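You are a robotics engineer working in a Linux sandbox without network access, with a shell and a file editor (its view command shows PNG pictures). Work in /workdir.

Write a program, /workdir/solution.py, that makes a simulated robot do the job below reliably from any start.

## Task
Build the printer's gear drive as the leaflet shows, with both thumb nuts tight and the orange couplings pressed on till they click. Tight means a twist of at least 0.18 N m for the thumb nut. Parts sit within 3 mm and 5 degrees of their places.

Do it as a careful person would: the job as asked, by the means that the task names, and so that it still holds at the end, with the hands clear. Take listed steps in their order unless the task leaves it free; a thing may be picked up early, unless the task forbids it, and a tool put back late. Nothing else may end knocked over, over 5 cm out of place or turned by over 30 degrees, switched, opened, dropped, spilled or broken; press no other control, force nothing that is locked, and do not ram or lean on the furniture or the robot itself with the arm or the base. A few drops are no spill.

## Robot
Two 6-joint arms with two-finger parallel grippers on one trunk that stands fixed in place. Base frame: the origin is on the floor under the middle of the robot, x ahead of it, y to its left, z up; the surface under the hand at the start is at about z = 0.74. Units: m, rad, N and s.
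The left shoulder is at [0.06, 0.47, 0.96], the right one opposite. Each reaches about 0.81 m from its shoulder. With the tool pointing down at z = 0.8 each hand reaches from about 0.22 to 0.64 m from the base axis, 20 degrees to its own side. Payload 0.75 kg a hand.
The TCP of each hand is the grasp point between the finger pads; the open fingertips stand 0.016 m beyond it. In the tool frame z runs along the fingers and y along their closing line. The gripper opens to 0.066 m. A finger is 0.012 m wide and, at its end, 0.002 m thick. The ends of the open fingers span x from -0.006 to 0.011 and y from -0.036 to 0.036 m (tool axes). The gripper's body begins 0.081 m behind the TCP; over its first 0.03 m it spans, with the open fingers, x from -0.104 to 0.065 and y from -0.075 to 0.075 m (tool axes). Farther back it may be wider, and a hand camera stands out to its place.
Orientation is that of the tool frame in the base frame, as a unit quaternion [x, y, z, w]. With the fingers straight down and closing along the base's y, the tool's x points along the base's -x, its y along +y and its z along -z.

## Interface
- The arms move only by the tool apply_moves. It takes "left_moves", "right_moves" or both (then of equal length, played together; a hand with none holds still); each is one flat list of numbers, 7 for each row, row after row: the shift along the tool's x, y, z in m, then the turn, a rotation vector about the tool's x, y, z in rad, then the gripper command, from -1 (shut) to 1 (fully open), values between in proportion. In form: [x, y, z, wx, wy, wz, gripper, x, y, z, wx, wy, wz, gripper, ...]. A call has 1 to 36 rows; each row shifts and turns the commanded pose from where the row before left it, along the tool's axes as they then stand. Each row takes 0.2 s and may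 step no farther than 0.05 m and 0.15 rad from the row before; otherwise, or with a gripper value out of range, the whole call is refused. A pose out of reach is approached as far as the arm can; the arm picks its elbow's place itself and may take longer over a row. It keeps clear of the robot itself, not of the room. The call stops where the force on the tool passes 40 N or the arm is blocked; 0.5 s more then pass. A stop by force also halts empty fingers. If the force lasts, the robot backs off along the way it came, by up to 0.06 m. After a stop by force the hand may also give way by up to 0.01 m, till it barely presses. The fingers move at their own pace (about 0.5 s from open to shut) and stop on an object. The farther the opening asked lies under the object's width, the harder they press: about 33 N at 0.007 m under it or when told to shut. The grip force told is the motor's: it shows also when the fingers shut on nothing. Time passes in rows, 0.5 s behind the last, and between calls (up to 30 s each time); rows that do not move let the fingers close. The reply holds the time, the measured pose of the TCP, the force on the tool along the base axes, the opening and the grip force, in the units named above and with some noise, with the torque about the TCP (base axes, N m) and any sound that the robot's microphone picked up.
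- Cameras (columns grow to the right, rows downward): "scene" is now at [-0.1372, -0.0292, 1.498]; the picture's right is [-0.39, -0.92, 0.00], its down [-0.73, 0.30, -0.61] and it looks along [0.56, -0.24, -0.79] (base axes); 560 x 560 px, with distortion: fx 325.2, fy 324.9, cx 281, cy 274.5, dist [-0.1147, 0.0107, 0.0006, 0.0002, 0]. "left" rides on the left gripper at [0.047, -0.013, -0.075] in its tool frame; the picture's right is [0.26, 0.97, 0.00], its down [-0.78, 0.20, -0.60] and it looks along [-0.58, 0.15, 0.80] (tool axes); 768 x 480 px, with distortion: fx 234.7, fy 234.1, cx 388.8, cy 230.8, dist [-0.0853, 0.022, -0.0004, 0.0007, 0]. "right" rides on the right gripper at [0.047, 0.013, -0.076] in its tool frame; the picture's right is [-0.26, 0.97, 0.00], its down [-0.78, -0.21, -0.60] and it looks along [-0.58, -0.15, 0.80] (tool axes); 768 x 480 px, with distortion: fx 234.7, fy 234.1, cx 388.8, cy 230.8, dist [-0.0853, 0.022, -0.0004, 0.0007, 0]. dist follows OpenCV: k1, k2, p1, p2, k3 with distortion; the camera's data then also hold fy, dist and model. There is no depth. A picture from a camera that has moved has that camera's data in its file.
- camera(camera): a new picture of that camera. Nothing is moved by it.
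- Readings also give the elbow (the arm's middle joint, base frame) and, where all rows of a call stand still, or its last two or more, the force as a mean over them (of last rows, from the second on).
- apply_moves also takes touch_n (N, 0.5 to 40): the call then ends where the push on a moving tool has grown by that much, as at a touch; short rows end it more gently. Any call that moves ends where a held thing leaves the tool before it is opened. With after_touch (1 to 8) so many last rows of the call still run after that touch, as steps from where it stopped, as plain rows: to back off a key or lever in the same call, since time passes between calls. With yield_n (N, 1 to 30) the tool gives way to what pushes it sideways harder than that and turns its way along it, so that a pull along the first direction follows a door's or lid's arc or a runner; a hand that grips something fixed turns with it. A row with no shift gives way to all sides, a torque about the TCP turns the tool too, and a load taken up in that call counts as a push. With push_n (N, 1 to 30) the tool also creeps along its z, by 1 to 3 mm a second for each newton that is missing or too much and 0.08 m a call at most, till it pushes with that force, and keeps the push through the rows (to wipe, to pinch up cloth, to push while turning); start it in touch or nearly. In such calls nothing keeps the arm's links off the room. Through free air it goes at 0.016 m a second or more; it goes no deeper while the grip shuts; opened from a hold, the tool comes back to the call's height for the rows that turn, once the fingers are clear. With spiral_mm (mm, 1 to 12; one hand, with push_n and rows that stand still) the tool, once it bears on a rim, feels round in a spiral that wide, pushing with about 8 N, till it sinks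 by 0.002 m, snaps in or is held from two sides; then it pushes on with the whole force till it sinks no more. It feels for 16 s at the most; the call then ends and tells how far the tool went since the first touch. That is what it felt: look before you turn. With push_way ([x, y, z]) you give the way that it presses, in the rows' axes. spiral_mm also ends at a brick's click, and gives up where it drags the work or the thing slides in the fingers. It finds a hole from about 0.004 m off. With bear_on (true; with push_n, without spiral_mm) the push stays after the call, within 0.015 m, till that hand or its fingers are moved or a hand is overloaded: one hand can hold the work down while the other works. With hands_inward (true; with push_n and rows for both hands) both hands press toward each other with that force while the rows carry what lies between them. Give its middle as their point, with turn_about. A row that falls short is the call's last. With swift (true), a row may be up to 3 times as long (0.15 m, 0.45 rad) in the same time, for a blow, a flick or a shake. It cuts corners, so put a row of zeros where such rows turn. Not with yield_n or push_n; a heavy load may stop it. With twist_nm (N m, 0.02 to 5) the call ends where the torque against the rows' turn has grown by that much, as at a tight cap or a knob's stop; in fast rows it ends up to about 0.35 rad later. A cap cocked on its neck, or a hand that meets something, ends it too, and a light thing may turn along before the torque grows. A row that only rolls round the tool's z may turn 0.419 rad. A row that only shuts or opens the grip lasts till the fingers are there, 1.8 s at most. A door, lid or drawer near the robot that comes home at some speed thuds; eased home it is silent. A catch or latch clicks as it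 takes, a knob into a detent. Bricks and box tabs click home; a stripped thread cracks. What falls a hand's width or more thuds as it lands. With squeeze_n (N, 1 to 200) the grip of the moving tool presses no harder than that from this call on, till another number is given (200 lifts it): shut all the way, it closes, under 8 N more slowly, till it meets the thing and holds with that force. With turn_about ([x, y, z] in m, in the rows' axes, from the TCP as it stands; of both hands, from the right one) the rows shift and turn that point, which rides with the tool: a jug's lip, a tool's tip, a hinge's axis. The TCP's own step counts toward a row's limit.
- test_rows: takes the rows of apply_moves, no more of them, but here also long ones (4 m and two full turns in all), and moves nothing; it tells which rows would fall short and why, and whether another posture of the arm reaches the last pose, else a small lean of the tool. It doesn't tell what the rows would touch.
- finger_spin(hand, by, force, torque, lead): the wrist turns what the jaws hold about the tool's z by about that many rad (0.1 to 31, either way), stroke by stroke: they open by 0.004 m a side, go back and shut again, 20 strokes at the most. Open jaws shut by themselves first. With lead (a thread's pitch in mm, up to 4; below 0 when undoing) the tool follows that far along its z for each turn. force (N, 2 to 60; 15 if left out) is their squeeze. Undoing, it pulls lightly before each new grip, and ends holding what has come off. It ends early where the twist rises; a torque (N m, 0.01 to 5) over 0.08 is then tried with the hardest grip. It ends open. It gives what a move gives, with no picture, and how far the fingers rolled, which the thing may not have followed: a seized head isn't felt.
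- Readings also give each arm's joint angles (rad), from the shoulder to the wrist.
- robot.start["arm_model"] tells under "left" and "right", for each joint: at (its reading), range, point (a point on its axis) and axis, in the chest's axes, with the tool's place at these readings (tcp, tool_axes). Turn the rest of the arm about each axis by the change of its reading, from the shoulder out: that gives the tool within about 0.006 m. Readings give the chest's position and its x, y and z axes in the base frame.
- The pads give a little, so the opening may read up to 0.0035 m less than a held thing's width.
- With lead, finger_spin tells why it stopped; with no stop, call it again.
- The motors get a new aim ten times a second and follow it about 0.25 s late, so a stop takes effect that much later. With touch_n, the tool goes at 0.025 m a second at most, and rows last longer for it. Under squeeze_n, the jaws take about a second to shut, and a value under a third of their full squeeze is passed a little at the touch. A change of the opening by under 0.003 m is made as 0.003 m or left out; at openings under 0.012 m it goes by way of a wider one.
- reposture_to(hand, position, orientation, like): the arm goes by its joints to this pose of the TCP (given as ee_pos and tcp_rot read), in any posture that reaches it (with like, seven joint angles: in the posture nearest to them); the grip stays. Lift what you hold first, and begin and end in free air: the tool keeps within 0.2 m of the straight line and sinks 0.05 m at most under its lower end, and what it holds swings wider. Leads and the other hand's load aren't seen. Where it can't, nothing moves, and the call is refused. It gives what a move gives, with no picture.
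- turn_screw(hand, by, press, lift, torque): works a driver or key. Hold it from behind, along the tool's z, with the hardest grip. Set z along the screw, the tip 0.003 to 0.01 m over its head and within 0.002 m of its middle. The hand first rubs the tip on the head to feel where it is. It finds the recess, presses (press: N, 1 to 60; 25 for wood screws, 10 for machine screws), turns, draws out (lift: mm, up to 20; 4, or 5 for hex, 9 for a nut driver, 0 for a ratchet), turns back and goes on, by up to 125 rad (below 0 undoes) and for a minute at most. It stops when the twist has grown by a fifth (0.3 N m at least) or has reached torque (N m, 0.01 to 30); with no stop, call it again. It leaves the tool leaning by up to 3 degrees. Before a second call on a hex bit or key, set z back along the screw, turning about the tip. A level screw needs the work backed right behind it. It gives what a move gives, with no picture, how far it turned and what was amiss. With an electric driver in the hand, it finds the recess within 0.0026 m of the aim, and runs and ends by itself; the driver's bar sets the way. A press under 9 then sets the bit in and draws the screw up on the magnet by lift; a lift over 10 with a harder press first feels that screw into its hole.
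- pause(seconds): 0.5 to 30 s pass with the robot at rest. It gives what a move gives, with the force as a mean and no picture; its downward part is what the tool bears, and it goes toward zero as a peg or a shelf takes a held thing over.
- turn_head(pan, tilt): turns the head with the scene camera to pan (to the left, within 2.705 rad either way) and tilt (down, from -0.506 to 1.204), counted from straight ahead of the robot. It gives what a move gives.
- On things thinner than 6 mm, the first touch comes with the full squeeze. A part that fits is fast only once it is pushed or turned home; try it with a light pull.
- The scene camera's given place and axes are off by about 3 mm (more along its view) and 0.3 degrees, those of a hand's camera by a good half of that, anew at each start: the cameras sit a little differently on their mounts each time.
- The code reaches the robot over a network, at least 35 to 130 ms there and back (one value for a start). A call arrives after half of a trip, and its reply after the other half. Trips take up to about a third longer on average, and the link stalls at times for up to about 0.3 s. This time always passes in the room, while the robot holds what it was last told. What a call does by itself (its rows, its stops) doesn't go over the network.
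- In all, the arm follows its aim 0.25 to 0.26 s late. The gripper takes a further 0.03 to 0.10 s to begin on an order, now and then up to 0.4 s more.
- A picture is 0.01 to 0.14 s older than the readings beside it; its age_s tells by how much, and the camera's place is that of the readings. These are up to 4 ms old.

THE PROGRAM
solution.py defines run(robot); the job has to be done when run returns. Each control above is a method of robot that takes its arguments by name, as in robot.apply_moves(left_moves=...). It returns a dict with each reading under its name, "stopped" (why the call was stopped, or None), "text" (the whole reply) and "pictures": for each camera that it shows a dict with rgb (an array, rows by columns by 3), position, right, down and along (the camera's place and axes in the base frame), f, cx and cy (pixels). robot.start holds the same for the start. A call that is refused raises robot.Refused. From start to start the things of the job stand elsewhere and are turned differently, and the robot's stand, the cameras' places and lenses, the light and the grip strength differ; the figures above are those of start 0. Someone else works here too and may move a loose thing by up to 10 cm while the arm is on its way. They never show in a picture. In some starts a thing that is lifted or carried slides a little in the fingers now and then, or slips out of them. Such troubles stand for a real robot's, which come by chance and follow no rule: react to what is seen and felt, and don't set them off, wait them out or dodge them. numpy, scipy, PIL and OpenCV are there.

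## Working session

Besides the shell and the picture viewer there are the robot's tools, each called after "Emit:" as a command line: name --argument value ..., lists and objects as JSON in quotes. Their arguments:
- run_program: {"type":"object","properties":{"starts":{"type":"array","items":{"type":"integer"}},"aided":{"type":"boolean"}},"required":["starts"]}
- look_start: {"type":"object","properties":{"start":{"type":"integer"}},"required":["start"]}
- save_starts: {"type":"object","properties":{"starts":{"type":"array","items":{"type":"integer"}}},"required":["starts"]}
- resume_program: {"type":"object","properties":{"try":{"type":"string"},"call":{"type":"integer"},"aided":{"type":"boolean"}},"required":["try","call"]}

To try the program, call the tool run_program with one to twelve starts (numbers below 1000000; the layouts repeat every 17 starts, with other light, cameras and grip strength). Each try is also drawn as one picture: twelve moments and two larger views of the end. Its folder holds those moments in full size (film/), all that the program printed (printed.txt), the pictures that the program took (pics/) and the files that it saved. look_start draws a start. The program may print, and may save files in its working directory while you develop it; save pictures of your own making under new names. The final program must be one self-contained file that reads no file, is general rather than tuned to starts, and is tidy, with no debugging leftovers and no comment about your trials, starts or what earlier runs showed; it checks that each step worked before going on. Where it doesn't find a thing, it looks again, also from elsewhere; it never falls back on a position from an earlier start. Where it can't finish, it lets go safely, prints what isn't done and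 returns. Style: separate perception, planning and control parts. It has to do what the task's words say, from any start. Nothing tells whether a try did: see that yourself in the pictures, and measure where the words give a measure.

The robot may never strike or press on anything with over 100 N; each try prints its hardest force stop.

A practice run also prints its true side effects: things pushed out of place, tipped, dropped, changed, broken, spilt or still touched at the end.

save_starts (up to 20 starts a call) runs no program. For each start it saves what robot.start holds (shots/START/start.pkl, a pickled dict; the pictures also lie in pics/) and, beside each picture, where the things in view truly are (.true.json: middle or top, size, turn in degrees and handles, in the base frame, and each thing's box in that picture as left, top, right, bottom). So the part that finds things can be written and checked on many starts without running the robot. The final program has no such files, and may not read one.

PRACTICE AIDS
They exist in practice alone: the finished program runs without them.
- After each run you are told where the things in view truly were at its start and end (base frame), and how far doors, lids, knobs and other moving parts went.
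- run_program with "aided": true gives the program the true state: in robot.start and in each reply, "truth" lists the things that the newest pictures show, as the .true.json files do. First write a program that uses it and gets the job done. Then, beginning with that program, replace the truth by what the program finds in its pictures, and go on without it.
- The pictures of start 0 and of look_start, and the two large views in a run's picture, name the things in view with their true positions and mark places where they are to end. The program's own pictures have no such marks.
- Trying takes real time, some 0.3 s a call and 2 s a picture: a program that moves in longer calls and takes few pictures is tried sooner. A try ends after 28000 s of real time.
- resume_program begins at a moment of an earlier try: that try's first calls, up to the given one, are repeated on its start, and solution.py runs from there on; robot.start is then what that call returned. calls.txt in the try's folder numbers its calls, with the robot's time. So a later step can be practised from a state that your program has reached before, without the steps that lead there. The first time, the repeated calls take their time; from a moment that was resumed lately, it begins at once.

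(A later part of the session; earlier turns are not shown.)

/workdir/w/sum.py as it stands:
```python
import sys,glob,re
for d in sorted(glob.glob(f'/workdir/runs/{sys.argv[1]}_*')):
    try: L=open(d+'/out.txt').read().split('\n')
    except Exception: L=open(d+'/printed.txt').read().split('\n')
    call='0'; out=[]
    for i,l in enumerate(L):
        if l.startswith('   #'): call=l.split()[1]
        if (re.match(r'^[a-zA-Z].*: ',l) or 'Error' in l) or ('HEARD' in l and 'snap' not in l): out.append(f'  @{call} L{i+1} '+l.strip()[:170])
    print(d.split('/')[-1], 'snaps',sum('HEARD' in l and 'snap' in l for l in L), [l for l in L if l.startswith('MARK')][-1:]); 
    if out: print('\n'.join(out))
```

```bash
cd /workdir && cat src/10_head.py src/30_model.py src/55_layout.py src/60_plan.py src/62_grasps.py
```

```text
"""Assembles the printer's gear drive as its leaflet shows.

The file has five parts: geometry helpers, the models of the work and the hand,
perception, planning and control. The job itself, step by step, is at the end.
"""
from copy import copy
from dataclasses import dataclass, field, replace
from functools import cached_property

import cv2
import numpy as np
from scipy import ndimage
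from scipy.optimize import least_squares
from scipy.spatial.transform import Rotation

MM = 0.001
DEG = np.pi / 180
UP = np.array([0.0, 0.0, 1.0])


class Trouble(Exception):
    """A step did not work out; the message says what was seen or felt."""
# =============================================================================
# Models: the hand, and the drive as the leaflet shows it
# =============================================================================

TABLE_Z = 0.74
TRAVEL_Z = 0.875
FULL_OPENING = 0.066
FINGERTIP_Z = 15.6 * MM
PAD_GIVE = 1.3 * MM

# The finger's edge as the hand's camera sees it: down its front, along its end and up its back.
# The y of these points counts outward from the finger's pad.
FINGER_EDGE = np.array([(15.85, 18.86, -22), (9.02, 0.2, 15.57), (-0.79, -0.27, 14.44), (-12.66, 3.06, -18)]) * MM
FINGER_PIECES = [piece * MM for piece in (
    np.vstack([box_corners((-1, 9), (0, 0.3), (15.6,)), box_corners((-20, 18.4), (3.5, 26.4), (-38,))]),
    np.array([(18.6 + 9.6 * x, y, -51.3 + 9.6 * z) for x, z, _ in circle(8) for y in (10, 26)]),
    np.vstack([box_corners((-20, 15), (4, 24), (-38,)), box_corners((-24, 22), (7, 24), (-62,))]),
    box_corners((-24, 22), (7, 25), (-62, -78)))]
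# The room that the hand takes up, in mm: a finger's extent along x and y at each z, and the boxes behind the fingers.
FINGER_SECTIONS = np.array([(15.6, -2, 9, 0, 0.5), (-38, -20, 19, 0, 26), (-55, -30, 28, 4, 26), (-78, -24, 22, 7, 25)])
HAND_BOXES = [((-32, 26), (-75, 75), (-103, -78)), ((42, 66), (-30, 30), (-96, -73)),
              ((-115, -55), (-28, 28), (-142, -95))]
# The front of the robot's own stand, which overhangs the table.
STAND_FRONT, STAND_LOW, STAND_TOP = 0.18, 0.775, 0.845
# The leaflet and the chart stand beyond the work, and lean back by at least this much for their height.
FARTHEST_X = 0.69
CARD_SLOPE = 0.3

# The plate's frame: the middle of its top face, x along it, y to the back.
PLATE_Z = TABLE_Z + 34 * MM
PLATE_HALF = np.array([130, 55]) * MM
PINION = np.array([-95, -25, 10]) * MM
PINION_RADIUS = 8 * MM
PIN_RADIUS = 3 * MM
BORE_RADIUS = 3.3 * MM
THREAD_PITCH = 1 * MM


@dataclass(frozen=True)
class Kind:
    """A kind of round part. Its frame is the middle of its foot."""
    name: str
    steps: tuple  # (radius, top) of each cylinder, from the foot up, in mm
    tint: tuple  # red and blue against green, and brightness, as logarithms relative to the mat
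    tip_height: float  # where the fingertips take it, in mm above its foot
    has_bore: bool = True
    grip_x: float = 3.5  # where its axis lies along the tool's x, in mm

    @property
    def stack(self):
        tops = [top for _, top in self.steps]
        return [(radius * MM, low * MM, top * MM) for (radius, top), low in zip(self.steps, [0] + tops)]

    @property
    def radius(self):
        return max(self.stack)[0]

    @property
    def waist(self):
        """The height of the middle of its widest step."""
        return np.mean(max(self.stack)[1:])

    @property
    def height(self):
        return self.steps[-1][1] * MM

    @property
    def grip_width(self):
        return 2 * self.steps[-1][0] * MM


SPACER = Kind("brass spacer", ((7, 30),), (0.27, -0.66, -0.5), 6)
BLUE = Kind("blue gear", ((13.7, 17), (6.5, 27)), (-0.03, 0.42, -0.48), 20.5)
RED = Kind("red gear", ((26.6, 8), (12.7, 17), (6.5, 27)), (0.92, -0.06, -0.54), 20.5)
WHITE = Kind("white gear", ((28.6, 8), (11.7, 17), (6.5, 27)), (0.27, -0.03, 0.40), 20.5)
YELLOW = Kind("yellow gear", ((15.6, 8), (6.5, 18)), (0.40, -0.57, 0.27), 11.5)
GREEN = Kind("green gear", ((22.6, 8), (6.5, 18)), (-0.16, -0.24, 0.0), 11.5)
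BLACK = Kind("black gear", ((24.6, 8), (6.5, 18)), (0.27, 0.02, -0.80), 11.5)
NUT = Kind("thumb nut", ((7, 4), (13, 14)), (0.26, 0.01, -0.44), 4, grip_x=0)
COUPLING = Kind("orange coupling", ((10, 15),), (0.76, -0.67, -0.1), 4, has_bore=False)
METAL_TINT = (0.15, 0.04, 0.2)
TINT_SPREAD = np.array([0.07, 0.12, 0.22])
KINDS = (SPACER, BLUE, RED, WHITE, YELLOW, GREEN, BLACK, NUT, COUPLING)
# To the fingers, the cover and the two pins by which the plate is slid are like round parts of these sizes.
COVER = Kind("cover", ((28, 11),), (), 2, has_bore=False)
HANDLE = Kind("plate's middle pins", ((17.6, 34),), (), 13, has_bore=False)


@dataclass(frozen=True)
class Seat:
    """Where a part belongs, in mm in the plate's frame: on a pin, with its foot at a height."""
    name: str
    kind: Kind
    place: tuple
    foot: float
    pin_top: float

    @property
    def pose(self):
        return make_pose(np.r_[self.place, self.foot] * MM)


STUDS = ((-113, 13), (113, -13))
DRUM_SHAFT, FUSER_SHAFT = (-37.36, -12.22), (69.15, -11.11)
SPACER_SEATS = [Seat("spacer at the pinion's end", SPACER, STUDS[0], 0, 41),
                Seat("spacer at the other end", SPACER, STUDS[1], 0, 41)]
LOWER_SEATS = [Seat("blue gear", BLUE, (10.65, 1.6), 1.5, 34),
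               Seat("red gear", RED, (47.3, 14.94), 1.5, 34),
               Seat("white gear", WHITE, (-70.25, -0.25), 1.5, 34)]
UPPER_SEATS = [Seat("middle yellow gear", YELLOW, (-12.29, 17.66), 10.5, 34),
               Seat("outer yellow gear", YELLOW, (87.65, 20.93), 10.5, 34),
               Seat("green gear", GREEN, FUSER_SHAFT, 10.5, 42),
               Seat("black gear", BLACK, DRUM_SHAFT, 10.5, 42)]
NUT_SEATS = [Seat("thumb nut at the pinion's end", NUT, STUDS[0], 32, 41),
             Seat("thumb nut at the other end", NUT, STUDS[1], 32, 41)]
COUPLING_SEATS = [Seat("coupling of the black gear", COUPLING, DRUM_SHAFT, 33, 42),
                  Seat("coupling of the green gear", COUPLING, FUSER_SHAFT, 33, 42)]
PINNED_SEATS = SPACER_SEATS + LOWER_SEATS + UPPER_SEATS
ALL_SEATS = PINNED_SEATS + NUT_SEATS + COUPLING_SEATS
HANDLE_SEATS = (LOWER_SEATS[0], UPPER_SEATS[0])

# The cover's frame: the middle of its top face, with the plate's axes.
COVER_HALF = np.array([126, 28]) * MM
COVER_THICKNESS = 2 * MM
COVER_SEAT = make_pose((0, 0, 32 * MM))
FLANGE_HALF_LENGTH, FLANGE_HEIGHT = 80 * MM, 9 * MM
COVER_LABEL = np.array([16, -18, 0]) * MM
# ---- all that stands on the table

@dataclass
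class Layout:
    """What is known of the table. The cover is None while it is in the hand or on the plate."""
    plate: np.ndarray
    cover: np.ndarray
    parts: list
    filled: list
    covered: bool = False
    foreign: np.ndarray = field(default_factory=lambda: np.ones(GRID.shape[:2]))  # the distance to other things

    def sheets(self):
        """The pose, half size and top of each flat thing."""
        sheets = [(self.plate, PLATE_HALF, PLATE_Z)]
        if self.cover is not None:
            sheets.append((self.cover, COVER_HALF, TABLE_Z + COVER_THICKNESS + FLANGE_HEIGHT))
        if self.covered:
            seat = self.plate @ COVER_SEAT
            sheets.append((seat, COVER_HALF, seat[2, 3]))
            sheets += [(seat @ make_pose((0, side * (COVER_HALF[1] - MM), 0)), np.array([FLANGE_HALF_LENGTH, MM]),
                        seat[2, 3] + FLANGE_HEIGHT) for side in (-1, 1)]
        return sheets

    def posts(self, without=()):
        """The middle of the top and the radius of each upright cylinder."""
        posts = [(transform(self.plate, PINION), PINION_RADIUS)]
        posts += [(transform(self.plate, np.r_[seat.place, seat.pin_top] * MM), PIN_RADIUS)
                  for seat in PINNED_SEATS if seat not in without]
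        standing = [(self.plate @ seat.pose, seat.kind) for seat in self.filled]
        standing += [(part.pose, part.kind) for part in self.parts if part not in without]
        return posts + [(pose[:3, 3] + UP * top, radius) for pose, kind in standing for radius, _, top in kind.stack]

    def solids(self):
        """Boxes round the plate with all that is on it, and round the cover."""
        solids = [sheet_solid(self.plate, PLATE_HALF, TABLE_Z - PLATE_Z, 0),
                  sheet_solid(self.plate, np.array([118, 25]) * MM, 0, 42 * MM)]
        if self.filled:
            solids.append(sheet_solid(self.plate, np.array([120, 42]) * MM, 0, 20 * MM))
        if self.covered:
            solids.append(sheet_solid(self.plate, COVER_HALF, 30 * MM, 52 * MM))
        if self.cover is not None:
            solids.append(sheet_solid(self.cover, COVER_HALF, -COVER_THICKNESS, FLANGE_HEIGHT))
        return solids

    def foreign_distance(self, points):
        cells = np.moveaxis((points[..., :2] - GRID[0, 0]) / GRID_STEP, -1, 0)
        return ndimage.map_coordinates(self.foreign, cells, order=1, mode="nearest")

    def clearance(self, points, without=()):
        """How far each of the points lies beside or above all things but the given parts and seats' pins."""
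        ahead, z = points[..., 0] - STAND_FRONT, points[..., 2]
        gaps = np.where(ahead > 0.08, self.foreign_distance(points) + CARD_SLOPE * (z - TABLE_Z), np.inf)
        gaps = np.minimum(gaps, np.maximum.reduce([ahead, z - STAND_TOP, STAND_LOW - z]))
        for pose, half, top in self.sheets():
            gaps = np.minimum(gaps, np.maximum(sheet_distance(pose, half, points), z - top))
        for (x, y, top), radius in self.posts(without):
            gaps = np.minimum(gaps, np.maximum(np.hypot(points[..., 0] - x, points[..., 1] - y) - radius, z - top))
        return gaps


def find_plate(views, former):
    """The plate's pose, the same way round as its former one. None if it isn't seen."""
    plate = find_sheet(views, PLATE_HALF, PLATE_Z)
    if plate is not None and plate[:3, 0] @ former[:3, 0] < 0:
        plate = plate @ level_pose(0, 0, 0, np.pi)
    return plate


def find_parts(layout, views):
    """The loose parts: those that stand free, then those found by their colour, then those that are hidden."""
    solids = layout.solids()
    seen = merge_sightings([part for view in views for part in sight_parts(view, solids)])
    hidden = [part for part in layout.parts if not seen_bare(views, part)]
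    loose = {kind: sum(seat.kind is kind and seat not in layout.filled for seat in ALL_SEATS) for kind in KINDS}
    parts = [part for kind in KINDS for part in [part for part in seen if part.kind is kind][:loose[kind]]]

    def vacant(kind, places):
        gaps = [np.linalg.norm(places - part.place, axis=-1) - part.kind.radius - kind.radius for part in parts]
        return np.all(np.array(gaps) > -8 * MM, axis=0) & (places[..., 0] > STAND_FRONT) & (places[..., 0] < FARTHEST_X)

    for kind in KINDS:
        for _ in range(loose[kind] - sum(part.kind is kind for part in parts)):
            found = search_by_colour(views, kind, solids, vacant(kind, GRID))
            parts += [found] if found else [part for part in hidden if part.kind is kind and vacant(kind, part.place)][:1]
    return parts


def map_mat(layout, views, with_cover):
    """Fills in the layout what the views show on the mat round its plate."""
    layout.cover = None
    if with_cover:
        beside = sheet_distance(layout.plate, PLATE_HALF, GRID) < 5 * MM
        cover = find_sheet(views, COVER_HALF, TABLE_Z + COVER_THICKNESS, beside)
        layout.cover = None if cover is None else turned_to_mark(views, cover, COVER_LABEL)
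    layout.parts = find_parts(layout, views)
    parts = [sheet_solid(part.pose, np.full(2, part.kind.radius + 6 * MM), 0, part.kind.height) for part in layout.parts]
    foreign = foreign_cells(views, layout.solids() + parts)
    layout.foreign = (ndimage.distance_transform_edt(~foreign) - ndimage.distance_transform_edt(foreign)) * GRID_STEP
# =============================================================================
# Planning: where to look from, how to take hold, and where things may be put
# =============================================================================

def hand_pose(x, y, z, heading, lean=0.0, sway=0.0):
    """A pose of the hand, with its angles in degrees."""
    return make_pose((x, y, z), hand_axes(heading * DEG, lean * DEG, sway * DEG))


PARKED = {"left": hand_pose(0.35, 0.28, 0.98, -25), "right": hand_pose(0.38, -0.44, 0.98, 5)}
SURVEY = {"right": [hand_pose(0.38, -0.20, 1.00, 15, 15), hand_pose(0.52, -0.20, 0.97, 20, 22),
                    hand_pose(0.32, -0.22, 0.98, 85, 15), hand_pose(0.34, -0.32, 0.98, -75, 15),
                    hand_pose(0.38, -0.56, 0.98, 10, 10), hand_pose(0.50, -0.50, 0.98, 10, 20)],
          "left": [hand_pose(0.32, 0.06, 0.98, 65, 15), hand_pose(0.34, 0.12, 0.98, -15, 12),
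                   hand_pose(0.48, 0.08, 0.98, -20, 22)]}
# Looks at the plate: how far short of it, how high, and the heading, lean and sway against the way to it.
PLATE_LOOKS = {"right": [(0.04, 0.95, -10, 0, 0), (0.04, 0.90, -70, 0, 0), (0.03, 0.89, 55, 0, 0),
                         (0.05, 0.93, -10, -12, 0), (0.03, 0.90, -10, 15, 0), (0.04, 0.90, 15, 0, 20)],
               "left": [(0.10, 0.95, 0, 35, 0), (0.12, 0.92, 50, 20, 0), (0.12, 0.92, -40, 25, 0)]}


def plate_looks(chain, side, plate):
    """Poses from which the plate is seen with the wrist in different postures."""
    way = heading_to(chain.shoulder, plate[:3, 3])
    poses = []
    for short, z, heading, lean, sway in PLATE_LOOKS[side]:
        pose = hand_pose(*plate[:2, 3], z, way / DEG + heading, lean, sway)
        back = -np.array([np.cos(way), np.sin(way), 0])
        poses.append(shifted(chain.within_reach(shifted(pose, back * (short - 0.02))), back * 0.02))
    return poses
# ---- how to hold the hand

APPROACH_PLAY = 18 * MM
RELEASE_PLAY = 10 * MM
LEAST_CLEARANCE = 3 * MM
AMPLE_CLEARANCE = 14 * MM
LEANS = np.array([0, 8, 15, 22, 28, 32, 36, 39, 42, 45, -15, -30]) * DEG


def hand_points(opening):
    """Points on the outside of the hand, in the tool's frame."""
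    finger = []
    for z in np.arange(FINGER_SECTIONS[0, 0], FINGER_SECTIONS[-1, 0], -4):
        back, front, inner, outer = (np.interp(-z, -FINGER_SECTIONS[:, 0], column) for column in FINGER_SECTIONS.T[1:])
        finger.append(box_corners(np.linspace(back, front, 5), (inner, outer), (z,)) * MM)
    body = [box_corners(np.linspace(*xs, 4), np.linspace(*ys, (ys[1] - ys[0]) // 14), zs) * MM
            for xs, ys, zs in HAND_BOXES]
    return np.vstack([finger_points(np.vstack(finger), side, opening) for side in (-1, 1)] + body)


@dataclass
class Stance:
    """How the hand stands to a part: the way its camera faces, its lean, and the room it then has."""
    heading: float
    lean: float
    clearance: float = 0.0

    def on(self, kind, foot):
        """The tool's pose with the fingertips on a part that stands upright with its foot there."""
        axes = hand_axes(self.heading, self.lean)
        tips = np.array([kind.grip_x * MM + 8 * MM * np.sin(self.lean), 0, FINGERTIP_Z])
        return make_pose(foot + UP * kind.tip_height * MM - axes @ tips, axes)

    def way_out(self, kind, foot):
        """The step that raises the hand by one: straight up, or back along the fingers from under the stand."""
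        fingers = hand_axes(self.heading, self.lean)[:, 2]
        return fingers / fingers[2] if foot[0] < STAND_FRONT + kind.radius + 15 * MM else UP


def reaches(chain, pose, spare=3 * MM):
    if chain.spare_reach(pose) < spare:
        return False
    joints = chain.posture(pose)
    return (np.abs(pose_error(pose, chain.pose(joints))).max() < 1e-3
            and np.all((joints > chain.limits[:, 0] + 0.04) & (joints < chain.limits[:, 1] - 0.04)))


def best_stance(chain, layout, kind, foot, leans, without=(), headings=None, play=APPROACH_PLAY):
    """The most natural stance that reaches a part and leaves the hand room. None if none reaches it."""
    outward = heading_to(chain.shoulder, foot)
    headings = outward + np.arange(-150, 151, 10) * DEG if headings is None else headings
    points = hand_points(kind.grip_width + play)
    options = []
    for stance in (Stance(heading, lean) for lean in leans for heading in headings):
        pose = stance.on(kind, foot)
        if chain.spare_reach(raised(pose, 30 * MM)) > 0:
            stance.clearance = layout.clearance(transform(pose, points), without).min()
            cost = (max(AMPLE_CLEARANCE - stance.clearance, 0) / MM + 50 * (stance.clearance < LEAST_CLEARANCE)
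                    + 0.25 * abs(stance.lean) / DEG + 0.03 * abs(wrap(stance.heading - outward)) / DEG
                    + 0.1 * max(0.025 - chain.spare_reach(pose), 0) / MM)
            options.append((cost, stance, pose))
    options.sort(key=lambda option: option[0])
    return next((stance for _, stance, pose in options if reaches(chain, pose)), None)


def has_room(stance):
    return stance is not None and stance.clearance >= LEAST_CLEARANCE


def seat_stance(chain, layout, seat):
    """The upright stance for a seat, facing across the plate so that the camera sees its edges."""
    foot = (layout.plate @ seat.pose)[:3, 3]
    across = layout.plate[:3, 1] * np.sign(layout.plate[:3, 1] @ (foot - chain.shoulder))
    spread = np.arange(-60, 61, 10) if seat.kind not in (NUT, COUPLING) else np.zeros(1)
    own_pins = [other for other in PINNED_SEATS if other.place == seat.place]
    return best_stance(chain, layout, seat.kind, foot, [0], own_pins,
                       heading_to((0, 0), across) + spread * DEG, RELEASE_PLAY)


def handle_stance(chain, layout):
    """The stance in which the fingers close on the plate's two middle pins, and the point between these."""
    first, second = (transform(layout.plate, np.r_[seat.place, 0] * MM) for seat in HANDLE_SEATS)
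    headings = heading_to(first, second) + np.array([-90, 90]) * DEG
    return best_stance(chain, layout, HANDLE, (first + second) / 2, LEANS[:4], HANDLE_SEATS, headings)


def cover_grip(cover, turn):
    """The tool's pose on the lying cover's flanges, with the camera facing along it, turned by that much."""
    return Stance(yaw_of(cover) + turn, 0).on(COVER, at_height(cover, TABLE_Z)[:3, 3])


def cover_stance(chain, layout):
    """The stance that takes the cover across its flanges and can also hold it over the plate, the right way round."""
    options = []
    for turn in (0, np.pi):
        take = best_stance(chain, replace(layout, cover=None), COVER, at_height(layout.cover, TABLE_Z)[:3, 3],
                           [0], headings=[yaw_of(layout.cover) + turn], play=FULL_OPENING - COVER.grip_width)
        put = make_pose(transform(layout.plate, UP * 0.07), hand_axes(yaw_of(layout.plate) + turn))
        if has_room(take) and reaches(chain, put):
            rolls = (chain.posture(pose)[5] for pose in (take.on(COVER, layout.cover[:3, 3]), put))
            options.append((sum(map(abs, rolls)), take))
    return min(options, key=lambda option: option[0])[1] if options else None


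# ---- where to put things

SPOTS = box_corners(np.arange(0.26, 0.60, 0.01), np.arange(-0.70, 0.14, 0.01), (TABLE_Z,))


def choose_spot(chains, side, layout, part, lean, lane=()):
    """Where that arm can stand the part, with that lean, for the right hand to take it upright.

    The lane holds poses of the plate that have to stay clear. Gives the spot and the stance, or None."""
    room = np.minimum(layout.clearance(SPOTS, [part]), layout.foreign_distance(SPOTS) - 10 * MM)
    for pose in lane:
        room = np.minimum(room, sheet_distance(pose, PLATE_HALF, SPOTS))
    room = np.minimum(room, sheet_distance(layout.plate, PLATE_HALF, SPOTS) - 20 * MM) - part.kind.radius
    distances = {name: np.linalg.norm((SPOTS - chain.shoulder)[:, :2], axis=1) for name, chain in chains.items()}
    stretch = distances[side] - chains[side].hand_length * np.sin(lean)
    usable = (room > 12 * MM) & (distances["right"] > 0.3) & (distances["right"] < 0.565) & (stretch < 0.575)
    cost = np.linalg.norm(SPOTS[:, :2] - part.place, axis=1) + 8 * np.maximum(40 * MM - room, 0)
    for spot in SPOTS[usable][np.argsort(cost[usable])][:120:3]:
        stance = best_stance(chains[side], layout, part.kind, spot, [lean], [part])
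        if has_room(stance) and has_room(best_stance(chains["right"], layout, part.kind, spot, [0], [part])):
            return spot, stance
    return None


@dataclass
class Transfer:
    """One arm takes a part where it stands, and stands it on a better spot."""
    side: str
    take: Stance
    spot: np.ndarray
    put: Stance


def plan_transfer(chains, layout, part, lane=(), without=()):
    """The least leaning transfer that brings a part to where the right hand can take it upright, or None."""
    options = []
    for side, chain in chains.items():
        leans = list(LEANS)
        while leans:
            take = best_stance(chain, layout, part.kind, part.pose[:3, 3], leans, [part, *without])
            if not has_room(take):
                break
            goal = choose_spot(chains, side, layout, part, take.lean, lane)
            if goal:
                options.append(Transfer(side, take, *goal))
                break
            leans.remove(take.lean)
    return min(options, default=None, key=lambda option: abs(option.take.lean) / DEG + 12 * (option.side == "left")
               + 2 * max(AMPLE_CLEARANCE - option.take.clearance, 0) / MM)


def plate_in_reach(chain, plate, spare):
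    """Whether the upright hand gets over both studs."""
    hands = [make_pose(np.r_[stud[:2], TRAVEL_Z], hand_axes(0)) for stud in transform(plate, np.c_[STUDS, (0, 0)] * MM)]
    return all(chain.spare_reach(hand) > spare and np.linalg.norm((hand[:3, 3] - chain.shoulder)[:2]) > 0.3
               for hand in hands)


def upright_stance(chain, layout, part):
    """The stance in which the arm takes a part upright, or None if it can't."""
    stance = best_stance(chain, layout, part.kind, part.pose[:3, 3], [0], [part])
    return stance if has_room(stance) else None


def slide_lanes(chain, layout):
    """The lanes along which the plate can be slid to within the arm's reach, the easiest first.

    Each comes with the parts that stand in its way. The empty lane leaves the plate where it is."""
    options = [(0, [], [])] if plate_in_reach(chain, layout.plate, 8 * MM) else []
    for shift in box_corners(np.arange(-0.16, 0.05, 0.01), np.arange(-0.26, 0.10, 0.01), (0,)):
        goal = shifted(layout.plate, shift)
        if not plate_in_reach(chain, goal, 22 * MM):
            continue
        lane = [blend(layout.plate, goal, share) for share in np.linspace(0.2, 1, 5)]
        rim = np.vstack([transform(pose, PLATE_OUTLINE[0][::3]) for pose in lane])
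        gap = min(layout.foreign_distance(rim).min(), rim[:, 0].min() - STAND_FRONT - 0.08,
                  sheet_distance(layout.cover, COVER_HALF, rim).min())
        in_way = [part for part in layout.parts if part.kind.radius + 20 * MM >
                  min(sheet_distance(pose, PLATE_HALF, part.place) for pose in lane[1:])]
        if gap > 12 * MM:
            options.append((np.linalg.norm(shift) + 0.015 * len(in_way) + 3 * max(35 * MM - gap, 0), lane, in_way))
    return [option[1:] for option in sorted(options, key=lambda option: option[0])]


def fetching_room(chains, layout, part):
    """The room that the hand has when it fetches the part; below zero if it can't."""
    stance = upright_stance(chains["right"], layout, part)
    transfer = None if stance else plan_transfer(chains, layout, part)
    return stance.clearance if stance else transfer.take.clearance if transfer else -1.0


def plan_slide(chains, layout):
    """The easiest lane that also leaves room to fetch every part, with the parts in its way. None if there is none."""
    lanes = slide_lanes(chains["right"], layout)
    finished = replace(layout, parts=[], filled=ALL_SEATS, covered=True)
    no_plate = replace(finished, plate=shifted(layout.plate, (2, 0, 0)))
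    needs = {part: min(9 * MM, fetching_room(chains, no_plate, part) - MM)
             for part in sorted(layout.parts, key=lambda part: -part.place[0])}
    for lane, in_way in lanes[:60]:
        later = replace(finished, plate=lane[-1] if lane else layout.plate)
        if all(fetching_room(chains, later, part) >= need for part, need in needs.items() if part not in in_way):
            return lane, in_way
    return lanes[0] if lanes else None
```

```bash
cd /workdir && sed -n 318,426p runs/019_start208/out.txt | cut -c1-220; cat w/rr.py; cat w/devtail.py
```

```text
   plate 52 52 [-0.22 -0.08  0.07 -0.02  0.09 -0.37]
   # 515
   cover 133 141 [-0.02  0.08 -0.02  1.    0.21  0.52]
   devplate 48 52 [-0.13  0.22  0.02 -0.06  0.04 -1.6 ]
   over [ 0.72 -0.82 20.    1.94 -1.83 -0.52]
   over [-0.93  1.71 18.89  3.92 -0.88  1.69]
   over [ 0.56 -1.27 14.31 -4.22  3.24 -2.19]
   over [ 1.59 -0.55 14.53 -1.72 -2.45 -0.85]
   lower 6.0 [-0.55 -0.19 10.77  2.49  0.49 -0.66] [-2.1  0.2  6.4]
   lower 6.0 [-0.65 -0.01 10.68 -7.25 -4.4  -0.16] [-17.5  -8.9   6.9]
   lower 6.0 [-0.62 -0.07 10.83  6.79 -0.97 -1.08] [10.2  4.2  0.9]
   lower 6.0 [-0.23 -0.23 10.62  3.52  4.19 -0.58] [12.8  7.3 -4.9]
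   lower 6.0 [ 0.64 -0.13  6.42 -2.57  1.97  0.17] [-13.9  -6.9  -0.8]
   lower 0.0 [ 0.13 -0.08  1.39 -2.34 -1.12 -0.41] [1.3 0.9 8.8]
   # 530
   plate 205 210 [-0.44  0.   -0.22 -0.13  1.13 -1.  ]
   cover 139 159 [ 0.2   0.59  1.36  1.23 -3.94  1.53]
MARK 530
thumb nut at the pinion's end 638.7
 pick right thumb nut [ 518.9  -532.09] -7.8 0.0 69.2 638.7
   # 532
   locate 1 49 64 24 24 0.9 0.33 [0.22 0.16] [-0.75  0.43] [ 0.06 -0.18 -0.13]
   at [ 0.4  -0.08 -0.14  0.94  0.09  0.98] [ 4.  -0.8  3.8]
   shut 24.5
   # 541
   held [-0.88  0.37 18.84] 27 33 [-0.99 -0.35 19.04] 24 24 [-0.87 -0.28 19.04]
   # 545
   hold 24 24 [-0.03 -0.02  0.  ] 24.5
   plate 161 183 [ 0.31  0.45 -0.23  0.63 -0.48  2.63]
   engage [-0.78 -0.24  3.38] [-0.86  0.36 -2.2 ] [2.2 1.3 4.5]
   # 551
   plate 164 165 [-0.08  0.1  -0.36  0.61 -1.79 -0.35]
   devlook 24 24 [-0.22  0.14 -1.88] [-0.25  0.11 -1.88]
   started [ 5.31  1.89 -1.53] [2.7 2.2 7.4]
   stroke 6.47 [3.46 1.42 8.12] [-13.6  -9.4  -1.5] -0.05 24.5 False
   regrip [ 0.41 -0.25  0.14]
thumb nut at the pinion's end: the nut came off its stud
TROUBLE 680.9
   # 566
   # 568
   # 570
   # 573
   # 575
   # 577
   # 579
   # 581
   # 583
   # 585
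   # 587
   plate 176 232 [ -0.52  -0.09   0.13   5.59   1.97 -13.7 ]
   plate 123 126 [-0.24  0.08  0.45  0.1  -1.55 -1.27]
   search thumb nut [552. -32.] 0.47
layout [ 484.08 -243.24] -96.86 cover None 4 parts, least weight 0.0
thumb nut at the pinion's end 732.0
   # 589
   plate 246 280 [ 0.31  0.43 -0.13 -1.91  0.25  2.3 ]
 pick right thumb nut [552. -32.] 21.67 22.0 16.17 735.6
   # 591
   locate 1 59 64 24 24 0.77 0.81 [-2.09 -0.94] [-2.13 -0.24] [0.13 1.53 2.46]
thumb nut at the pinion's end: the thumb nut is not where it was seen
TROUBLE 739.7
   # 597
   # 599
   # 601
   # 604
   # 606
   # 608
   # 610
   # 612
   # 614
   # 616
   # 618
   plate 180 251 [  3.29   0.33   0.5    5.26   2.02 -13.3 ]
   plate 120 123 [-0.09  0.08  0.29  2.02 -2.07 -1.85]
   search thumb nut [552. -32.] 0.49
layout [ 484.08 -243.22] -96.87 cover None 4 parts, least weight 0.0
thumb nut at the pinion's end 787.1
   # 620
   plate 231 284 [ 0.25  0.24 -0.21 -2.25 -0.09  2.61]
 pick right thumb nut [552. -32.] 21.67 22.0 16.17 790.8
   # 622
   locate 1 58 64 24 24 0.77 0.81 [-3.35 -1.29] [-0.98 -0.2 ] [0.2  1.57 2.53]
thumb nut at the pinion's end: the thumb nut is not where it was seen
TROUBLE 794.9
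   # 628
   # 630
   # 632
   # 635
   # 637
   # 639
   # 641
   # 643
   # 645
   # 647
   # 649
   plate 174 207 [ -0.52  -0.21   0.41   5.56   3.43 -13.47]
   plate 122 131 [-0.25  0.07  0.28  1.44 -2.14 -1.6 ]
   search thumb nut [552. -32.] 0.46
layout [ 483.95 -243.22] -96.86 cover None 4 parts, least weight 0.0
thumb nut at the pinion's end 842.1
   # 651
   plate 223 283 [ 0.21  0.39 -0.22 -1.81 -0.39  2.84]
 pick right thumb nut [552. -32.] 21.67 22.0 16.17 845.4
   # 653
   locate 1 48 64 24 24 0.76 0.77 [-2.1  -0.96] [-2.55 -0.47] [0.16 1.78 2.91]
thumb nut at the pinion's end: the thumb nut is not where it was seen
TROUBLE 849.6
Stopped: thumb nut at the pinion's end failed 4 times. Not done: thumb nut at the pinion's end; thumb nut at the other end; coupling of the black gear; coupling of the green gear.
MARK 657
import sys,re; sys.path.insert(0,'/workdir/w')
from off import *
KN={k.name:k for k in KINDS}; SN={s.name:s for s in ALL_SEATS}
class Run:
    def __init__(s,name):
        s.d=f'/workdir/runs/{name}'; s.marks={k:pickle.loads(v) for k,v in pickle.load(open(s.d+'/marks.pkl','rb')).items()}; s.n=int(name.split('start')[1])
        s.lines=open(s.d+'/out.txt').read().split('\n'); st=s.marks[max(s.marks)]; s.arms={}
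        fs=sorted([f for f in glob.glob(s.d+'/pics/*.png') if not os.path.basename(f).startswith('000')],key=lambda f:int(os.path.basename(f).split('_')[0])); cs=[int(l.split()[1]) for l in s.lines if l.startswith('   #')]; s.files=dict(zip(cs[::-1],fs[::-1]))
        for side in('left','right'):
            a=arm_for(s.n,side)
            for k,v in st['arms'][side]['cal'].items(): setattr(a.calibration,k,v)
            a.calibration.adopt(a.calibration.values); s.arms[side]=a
    def view(s,call,opening=.066,joints=None):
        f=s.files[call]; side='left' if 'left' in os.path.basename(f) else 'right'; a=s.arms[side]; p=pic(f[:-4])
        a.reading=dict(a.reading); a.reading[side+'_width']=opening; a.joints=a.told.posture(View(p).read_pose@inverse(a.calibration.told_mount)); v=a.view_of(p); v.arm=a; v.call=call; return v
    def plate(s,call):
        k=min([m for m in s.marks if m>=call]+[max(s.marks)]); return s.marks[k]['layout']['plate']
def nums(l): return [float(x) for x in re.findall(r'-?\d+\.?\d*(?:e-?\d+)?',l)]
def picks(r):
    out=[]
    for i,l in enumerate(r.lines):
        if l.startswith(' pick'):
            blk=[]
            for m in r.lines[i+1:]:
                if not m.startswith('  '): break
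                blk.append(m)
            kind=[k for k in KINDS if k.name in l][0]; out.append((l.split()[1],kind,np.array(nums(l)[:2])*MM,[int(m.split()[1]) for m in blk if m.startswith('   #')],blk))
    return out
import pickle, builtins, time, traceback, base64, zlib
np.set_printoptions(precision=2,suppress=True,linewidth=200)
_f=open('out.txt','w'); _calls=[0]; _marks={}
def print(*a): builtins.print(*[round(float(x),2) if isinstance(x,(float,np.floating)) else x for x in a],file=_f,flush=True)
class _Counted:
    def __init__(self,robot): self._r=robot; self.start=robot.start; self.Refused=robot.Refused
    def __getattr__(self,name):
        f=getattr(self._r,name)
        def call(**k):
            _calls[0]+=1; r=f(**k)
            if name=='camera': print('   #',_calls[0])
            if r.get('heard'): print('   HEARD',_calls[0],r.get('heard'))
            return r
        return call
def dev_layout(a):
    L=a.layout; print('layout',L.plate[:2,3]/MM,yaw_of(L.plate)/DEG,'cover',None if L.cover is None else (L.cover[:2,3]/MM,round(yaw_of(L.cover)/DEG,1)),len(L.parts),'parts, least weight',min([p.weight for p in L.parts]+[9]))
def dev_state(a,steps):
    L=a.layout
    arms={s:dict(aim=m.aim,lead=m.lead,sag=m.sag,grip=m.grip,cal={k:getattr(m.calibration,k) for k in('told_mount','finger_mount','values','prior','posterior')}) for s,m in a.arms.items()}
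    return dict(call=_calls[0],done=len(a.steps())-len(steps),arms=arms,layout=L and dict(plate=L.plate,cover=L.cover,parts=[(p.kind.name,p.place) for p in L.parts],filled=[s.name for s in L.filled],covered=L.covered,foreign=L.foreign.astype(np.float16)))
def dev_mark(a,steps):
    _marks[_calls[0]]=pickle.dumps(dev_state(a,steps)); pickle.dump(_marks,open('marks.pkl','wb')); print('MARK',_calls[0])
def dev_resume(a,robot,steps):
    for m in a.arms.values(): m.robot=_Counted(robot)
    globals()['DEV_FORCE']=11 if int(robot.start['left_ee_pos'][0]*1e4)%3==0 else 0
    if not RESUME: return steps[:LAST]
    st=pickle.loads(zlib.decompress(base64.b64decode(RESUME))); _calls[0]=st['call']
    for s,m in a.arms.items():
        d=st['arms'][s]; m.aim,m.lead,m.sag,m.grip=d['aim'],d['lead'],d['sag'],d['grip']
        for k,v in d['cal'].items(): setattr(m.calibration,k,v)
        m.calibration.adopt(m.calibration.values)
    d=st['layout']; KN={k.name:k for k in KINDS}; SN={s.name:s for s in ALL_SEATS}
    a.layout=Layout(d['plate'],d['cover'],[Part(KN[n],p) for n,p in d['parts']],[SN[n] for n in d['filled']],d['covered'],d['foreign'].astype(float))
    return steps[st['done']:LAST]
_run=run
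def run(robot):
    try: _run(robot)
    except Exception: print(traceback.format_exc())

def dev_look(a,top):
    h=a.hold; v=h.arm.look(); keep=a.layout.plate
    try:
        if h.kind is COVER:
            p=h.pose; a.check_cover_hold(v); h.pose=p; return
        pl=a.locate_plate(v); f=fit_held(v,h.kind,inverse(h.arm.calibration.mount)@h.pose)
        print('   devlook',f.inliers,f.expected,(inverse(pl@top)@v.pose@f.pose)[:3,3]/MM,h.offset_from(pl@top)/MM)
    except Trouble as t: print('   devlook',t)
    a.layout.plate=keep
def dev_plate(a,v,plate):
    f=fit_plate(v,inverse(v.pose)@plate,spread_information([.001,.001,.0005],[.003,.003,.005]),(4,3,2,2),a.clutter(v))
    print('   devplate',f.inliers,f.expected,to_twist(inverse(plate)@v.pose@f.pose)/MM)

DEV_FORCE=0
```

```bash
cd /workdir && grep -h "started" runs/019_*/out.txt runs/018_*/out.txt | cut -c1-100; echo; sed -n 335,400p runs/019_start206/out.txt | cut -c1-200
```

```text
   started [-0.14 -0.71 -1.43] [ 0.9 -0.5  0.1]
   started [-0.39 -0.78 -3.  ] [-1.1 -1.   3.3]
   started [ 5.31  1.89 -1.53] [2.7 2.2 7.4]
   started [-2.16  1.08 -3.14] [-2.1 -1.3  4.4]
   started [-0.2  -1.17 -2.75] [13.9 12.9  3.6]
   started [-0.58 -1.83 -2.61] [6.  2.1 2.6]
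   started [-3.69 -1.91 -1.23] [5.7 4.2 9.4]
   started [ 0.39 -1.86 -3.05] [ 1.5 -0.4  1.2]
   started [-1.15 -1.33 -2.45] [-0.9  0.3  5.5]

   regrip [-1.2   0.49  0.51]
   stroke 4.14 [ 2.   -1.84  4.7 ] [-2.   0.9 -0.1] -0.02 24.4 False
   regrip [-0.41  1.83  0.44]
   stroke 3.28 [ 1.77 -1.95  3.92] [-2.6  0.8  0.1] 0.06 24.7 False
   regrip [-0.49 -0.5   0.74]
   stroke 2.42 [ 2.07 -1.79  2.65] [ 0.3 -0.7  2.1] 0.04 24.2 False
   regrip [-0.27  0.29  0.86]
   stroke 1.57 [ 2.38 -1.68  1.81] [ 0.2  0.7 -0.8] 0.09 24.1 False
   regrip [0.23 0.6  0.57]
   stroke 0.71 [ 2.39 -0.46  1.02] [-3.3 -0.6 -2.4] 0.01 24.2 False
   regrip [-0.98  1.57  0.19]
   stroke -0.15 [ 3.16 -0.67  0.69] [-5.4 -1.  -0.6] -0.01 24.4 False
   regrip [0.86 0.87 0.07]
   nip -1.92 0.09 24.8
   nip -1.92 0.29 24.8
   nip -1.88 0.31 24.8
   nip -1.85 0.33 24.8
   nip -1.82 0.31 24.8
   nip -1.78 0.3 24.8
   nip -1.74 0.26 24.8
   nip -1.7 0.2 24.8
   nip -1.66 0.2 24.7
   nip -1.61 0.08 24.4
   nip -1.32 0.09 23.7
   nip -1.3 0.16 23.7
   nip -1.25 0.14 23.5
   nip -1.22 0.12 23.1
thumb nut at the pinion's end: the right arm stopped in row 3 (right hand): the held thing left the tool; the commanded pose is now the measured one
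TROUBLE 715.0
   # 550
   # 552
   # 554
   # 557
   # 559
   # 561
   # 563
   # 565
   # 567
   # 569
   # 571
   plate 178 181 [-3.43  3.49  0.01 -3.99 -3.05  3.78]
   plate 124 168 [ 0.3  -0.2   0.25 -0.33  1.27 -1.43]
   search thumb nut [232. 136.] 0.47
layout [ 488.13 -266.38] 78.13 cover None 4 parts, least weight 0.0
thumb nut at the pinion's end 762.2
   # 573
   plate 110 111 [ 0.05 -0.34 -0.13 -0.84  0.14  0.82]
   at [ 0.69 -0.68  0.31  2.37 -2.76  3.48] [ 0.6  0.4 -1.9]
   shut 24.6
   stroke 2.0 [-0.02  0.09  1.99] [ 5.1 -0.1 -0.3] 0.03 24.6 False
   regrip [ 0.61 -1.4   1.98]
   nip -2.88 0.07 24.6
   nip -2.87 0.33 24.6
   nip -2.85 0.43 24.7
   nip -2.81 0.47 24.7
   stroke 1.99 [-0.94  2.78  0.83] [0.8 0.  1.7] 0.47 24.7 True
   # 595
   plate 104 119 [-0.04  0.02 -0.01 -0.38  0.3  -1.08]
MARK 595
thumb nut at the other end 794.2
 pick left thumb nut [668.53  94.1 ] -31.86 42.0 42.92 734.0
   # 598
   locate 1 55 64 24 24 0.76 0.41 [ 0.6  -1.45] [-2.55  1.1 ] [ 0.05 -0.14 -0.62]
   at [-0.23  0.36  0.04  2.99  3.34  0.85] [ 2.8 -1.3  3.5]
   shut 24.8
   put [426.08 -45.14] [-0.33  0.54 -2.3 ] [ 0.3 -3.5  2.5] 24.8
```

```bash
cd /workdir && python3 w/sum.py 018 | cut -c1-200; sed -n 480,500p runs/019_start206/calls.txt | cut -c1-250; ls runs/019_start206
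```

```text
018_start200 snaps 0 ['MARK 191']
  @115 L77 blue gear: the blue gear is not where it was seen
  @142 L94 blue gear: no blue gear is in sight
  @166 L111 blue gear: no blue gear is in sight
  @190 L128 blue gear: no blue gear is in sight
  @190 L130 Stopped: blue gear failed 4 times. Not done: blue gear; red gear; white gear; middle yellow gear; outer yellow gear; green gear; black gear; cover; thumb nut at the pinio
018_start201 snaps 2 ['MARK 695']
018_start202 snaps 0 ['MARK 334']
  @226 L153 white gear: the white gear is not where it was seen
  @272 L179 white gear: the white gear is not where it was seen
  @301 L199 white gear: the white gear is not where it was seen
  @330 L219 white gear: the white gear is not where it was seen
  @330 L221 Stopped: white gear failed 4 times. Not done: white gear; middle yellow gear; outer yellow gear; green gear; black gear; cover; thumb nut at the pinion's end; thumb nut a
018_start203 snaps 0 ['MARK 638']
  @301 L197 outer yellow gear: the yellow gear is not where it was seen
  @491 L349 thumb nut at the pinion's end: the thumb nut at the pinion's end came off its stud
  @530 L369 thumb nut at the pinion's end: the fingers met something above the thumb nut
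  @561 L389 thumb nut at the pinion's end: the thumb nut is not where it was seen
  @622 L429 HEARD 630 thud
  @622 L431 thumb nut at the pinion's end: the thumb nut at the pinion's end came off its stud
  @622 L433 Stopped: thumb nut at the pinion's end failed 4 times. Not done: thumb nut at the pinion's end; thumb nut at the other end; coupling of the black gear; coupling of the gr
018_start204 snaps 2 ['MARK 694']
  @587 L388 coupling of the black gear: the coupling of the black gear did not click
018_start205 snaps 2 ['MARK 641']
  @181 L124 red gear: the red gear is not where it was seen
480 587.2 s apply_moves
481 588.1 s apply_moves
482 588.9 s apply_moves
483 589.8 s apply_moves
484 591.0 s apply_moves
485 591.1 s camera
486 592.1 s apply_moves
487 593.4 s apply_moves
488 593.5 s camera
489 594.4 s apply_moves
490 595.3 s apply_moves
491 596.5 s apply_moves
492 596.7 s camera
493 597.6 s apply_moves
494 599.0 s apply_moves
495 601.5 s apply_moves
496 606.1 s apply_moves
497 607.4 s apply_moves
498 608.4 s apply_moves
499 611.8 s apply_moves
500 612.9 s apply_moves
calls.txt
film
film.png
marks.pkl
out.txt
pics
printed.txt
solution.py
```

```bash
cd /workdir && sed -n 315,336p runs/019_start206/out.txt | cut -c1-200; echo ....; sed -n 400,475p runs/019_start206/out.txt | cut -c1-200; grep -c started runs/019_*/out.txt
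```

```text
   # 471
   plate 83 83 [ 0.29 -0.14 -0.02 -0.76  0.07  0.12]
   devlook 24 24 [-0.47  0.   -2.03] [-0.48  0.04 -2.03]
   started [-0.14 -0.71 -1.43] [ 0.9 -0.5  0.1]
   # 479
   hold 24 24 [-0.02 -0.   -0.  ] 24.2
   plate 89 91 [ 0.13 -0.12 -0.01 -0.83  0.1   0.58]
   engage [ 0.65 -0.52  2.8 ] [ 1.14 -1.7  -0.48] [-5.9 -1.6 13.3]
   # 485
   plate 80 81 [ 0.18  0.04 -0.01 -0.69  0.03 -0.14]
   devlook 24 24 [ 0.92 -1.88 -0.41] [ 0.93 -1.86 -0.41]
   # 488
   hold 24 24 [-0.05  0.01 -0.  ] 24.2
   plate 91 92 [ 0.11  0.13 -0.01 -0.7   0.1  -0.11]
   engage [ 0.19 -0.13  4.34] [-0.16 -0.21 -3.29] [0.7 1.3 5.1]
   # 492
   plate 81 82 [-0.1  -0.27  0.   -1.17  0.16  0.47]
   devlook 24 24 [-0.04 -0.19 -3.27] [-0.08 -0.19 -3.27]
   started [-0.39 -0.78 -3.  ] [-1.1 -1.   3.3]
   stroke 5.0 [ 0.24 -1.16  4.88] [-5.1 -0.5 -2.7] 0.09 24.2 False
   regrip [-1.2   0.49  0.51]
   stroke 4.14 [ 2.   -1.84  4.7 ] [-2.   0.9 -0.1] -0.02 24.4 False
....
   put [426.08 -45.14] [-0.33  0.54 -2.3 ] [ 0.3 -3.5  2.5] 24.8
 pick right thumb nut [430.5  -50.58] 48.18 0.0 19.87 797.7
   # 616
   locate 1 63 64 24 24 0.83 0.68 [-3.1   0.36] [-0.97 -0.34] [-0.08 -0.09 -0.06]
   at [ 0.85  1.63  2.95  3.81 -0.28 -6.53] [ 6.   6.6 -7.2]
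   shut 24.2
   # 625
   held [-2.54  0.58 17.69] 29 32 [-2.22 -0.02 17.72] 24 24 [-2.07 -0.07 17.72]
   # 629
   hold 24 24 [-0.01  0.01 -0.  ] 24.2
   plate 176 177 [-0.01  0.4   0.06  0.08  0.61  0.65]
   engage [ 0.27 -1.34  3.41] [ 0.19  0.29 -3.51] [2.3 2.2 6. ]
   # 635
   plate 146 150 [-0.02  0.18 -0.22 -0.82  2.2  -0.13]
   devlook 24 24 [-0.03  0.09 -3.11] [-0.03  0.08 -3.11]
thumb nut at the other end: the right arm stopped in row 6 (right hand): the held thing left the tool; the commanded pose is now the measured one
TROUBLE 850.6
   # 645
   # 647
   # 649
   # 652
   # 654
   # 656
   # 658
   # 660
   # 662
   # 664
   # 666
   plate 177 200 [  1.71   1.23   0.1   -3.08  -0.53 -15.26]
   plate 124 140 [-0.19 -0.21  0.46  0.16  0.81 -0.88]
   search thumb nut [232. 120.] 0.48
layout [ 491.31 -262.31] 77.08 cover None 3 parts, least weight 0.0
thumb nut at the other end 899.3
   # 668
   plate 219 269 [ 0.17  0.14 -0.3  -0.49  1.63  0.52]
   at [ 0.24 -1.23 -1.91 -5.5   0.78  0.04] [-13.6  -8.7   1.8]
   shut 24.4
   stroke 2.0 [0.13 0.12 2.09] [ 3.1  3.5 -3.2] -0.03 24.4 False
   regrip [-3.46  4.21  3.47]
   stroke 1.14 [ 0.04  2.3  -0.64] [14.7  9.8 -0.4] 0.12 24.1 False
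   regrip [-3.12  0.88 -2.07]
   stroke 0.28 [1.29 4.39 1.07] [-10.8  -7.2  -0.5] 0.09 24.3 False
   regrip [-2.21  0.9  -0.96]
   stroke -0.57 [ 0.13  5.47 -1.69] [10.2  6.6  0.6] 0.02 24.8 False
   regrip [-1.08  0.44  1.56]
   stroke -1.43 [0.91 6.65 0.82] [ 0.9  1.4 -0.3] 0.01 24.7 False
   regrip [-1.43  0.63 -0.63]
   stroke -2.29 [1.86 7.07 1.33] [-8.8 -4.8  0.1] 0.1 24.1 False
   regrip [-1.64  1.37 -0.57]
   stroke -3.15 [1.51 8.12 2.51] [-19.8 -14.    0.2] 0.05 24.2 False
   regrip [-1.32  1.66 -0.24]
   stroke -4.0 [2.24 7.77 1.24] [-8.  -5.8 -0.4] 0.08 24.8 False
   regrip [-0.68  0.82 -1.04]
   nip -1.48 0.12 24.7
   nip -1.45 0.22 24.7
   nip -1.42 0.25 24.7
   nip -1.38 0.25 24.7
   nip -1.35 0.28 24.7
   nip -1.32 0.29 24.7
   nip -1.29 0.32 24.7
   nip -1.26 0.36 24.7
   nip -1.22 0.39 24.7
   nip -1.19 0.38 24.7
   nip -1.15 0.41 24.8
   nip -1.12 0.37 24.8
   nip -1.08 0.37 24.8
   nip -1.04 0.33 24.8
   stroke -4.3 [0.47 7.65 1.61] [ 2.5  1.2 -0.1] 0.33 24.8 True
   # 733
   plate 238 272 [ 0.72  4.58 -0.15  2.36  1.57 33.26]
MARK 733
coupling of the black gear 1053.8
 pick right orange coupling [ 339.45 -351.68] 22.59 0.0 29.07 1053.8
   # 735
   locate 1 57 62 57 62 1.0 1.13 [0.6  0.97] [-0.3  -0.14] [0. 0. 0.]
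   at [-0.49 -0.05 -1.08  0.07  3.6   1.48] [ 7.8  4.1 -6. ]
runs/019_start206/out.txt:2
runs/019_start207/out.txt:0
runs/019_start208/out.txt:1
runs/019_start209/out.txt:1
runs/019_start210/out.txt:0
runs/019_start211/out.txt:1
runs/019_start212/out.txt:1
runs/019_start213/out.txt:0
runs/019_start214/out.txt:2
runs/019_start215/out.txt:0
runs/019_start216/out.txt:0
runs/019_start220/out.txt:1
```

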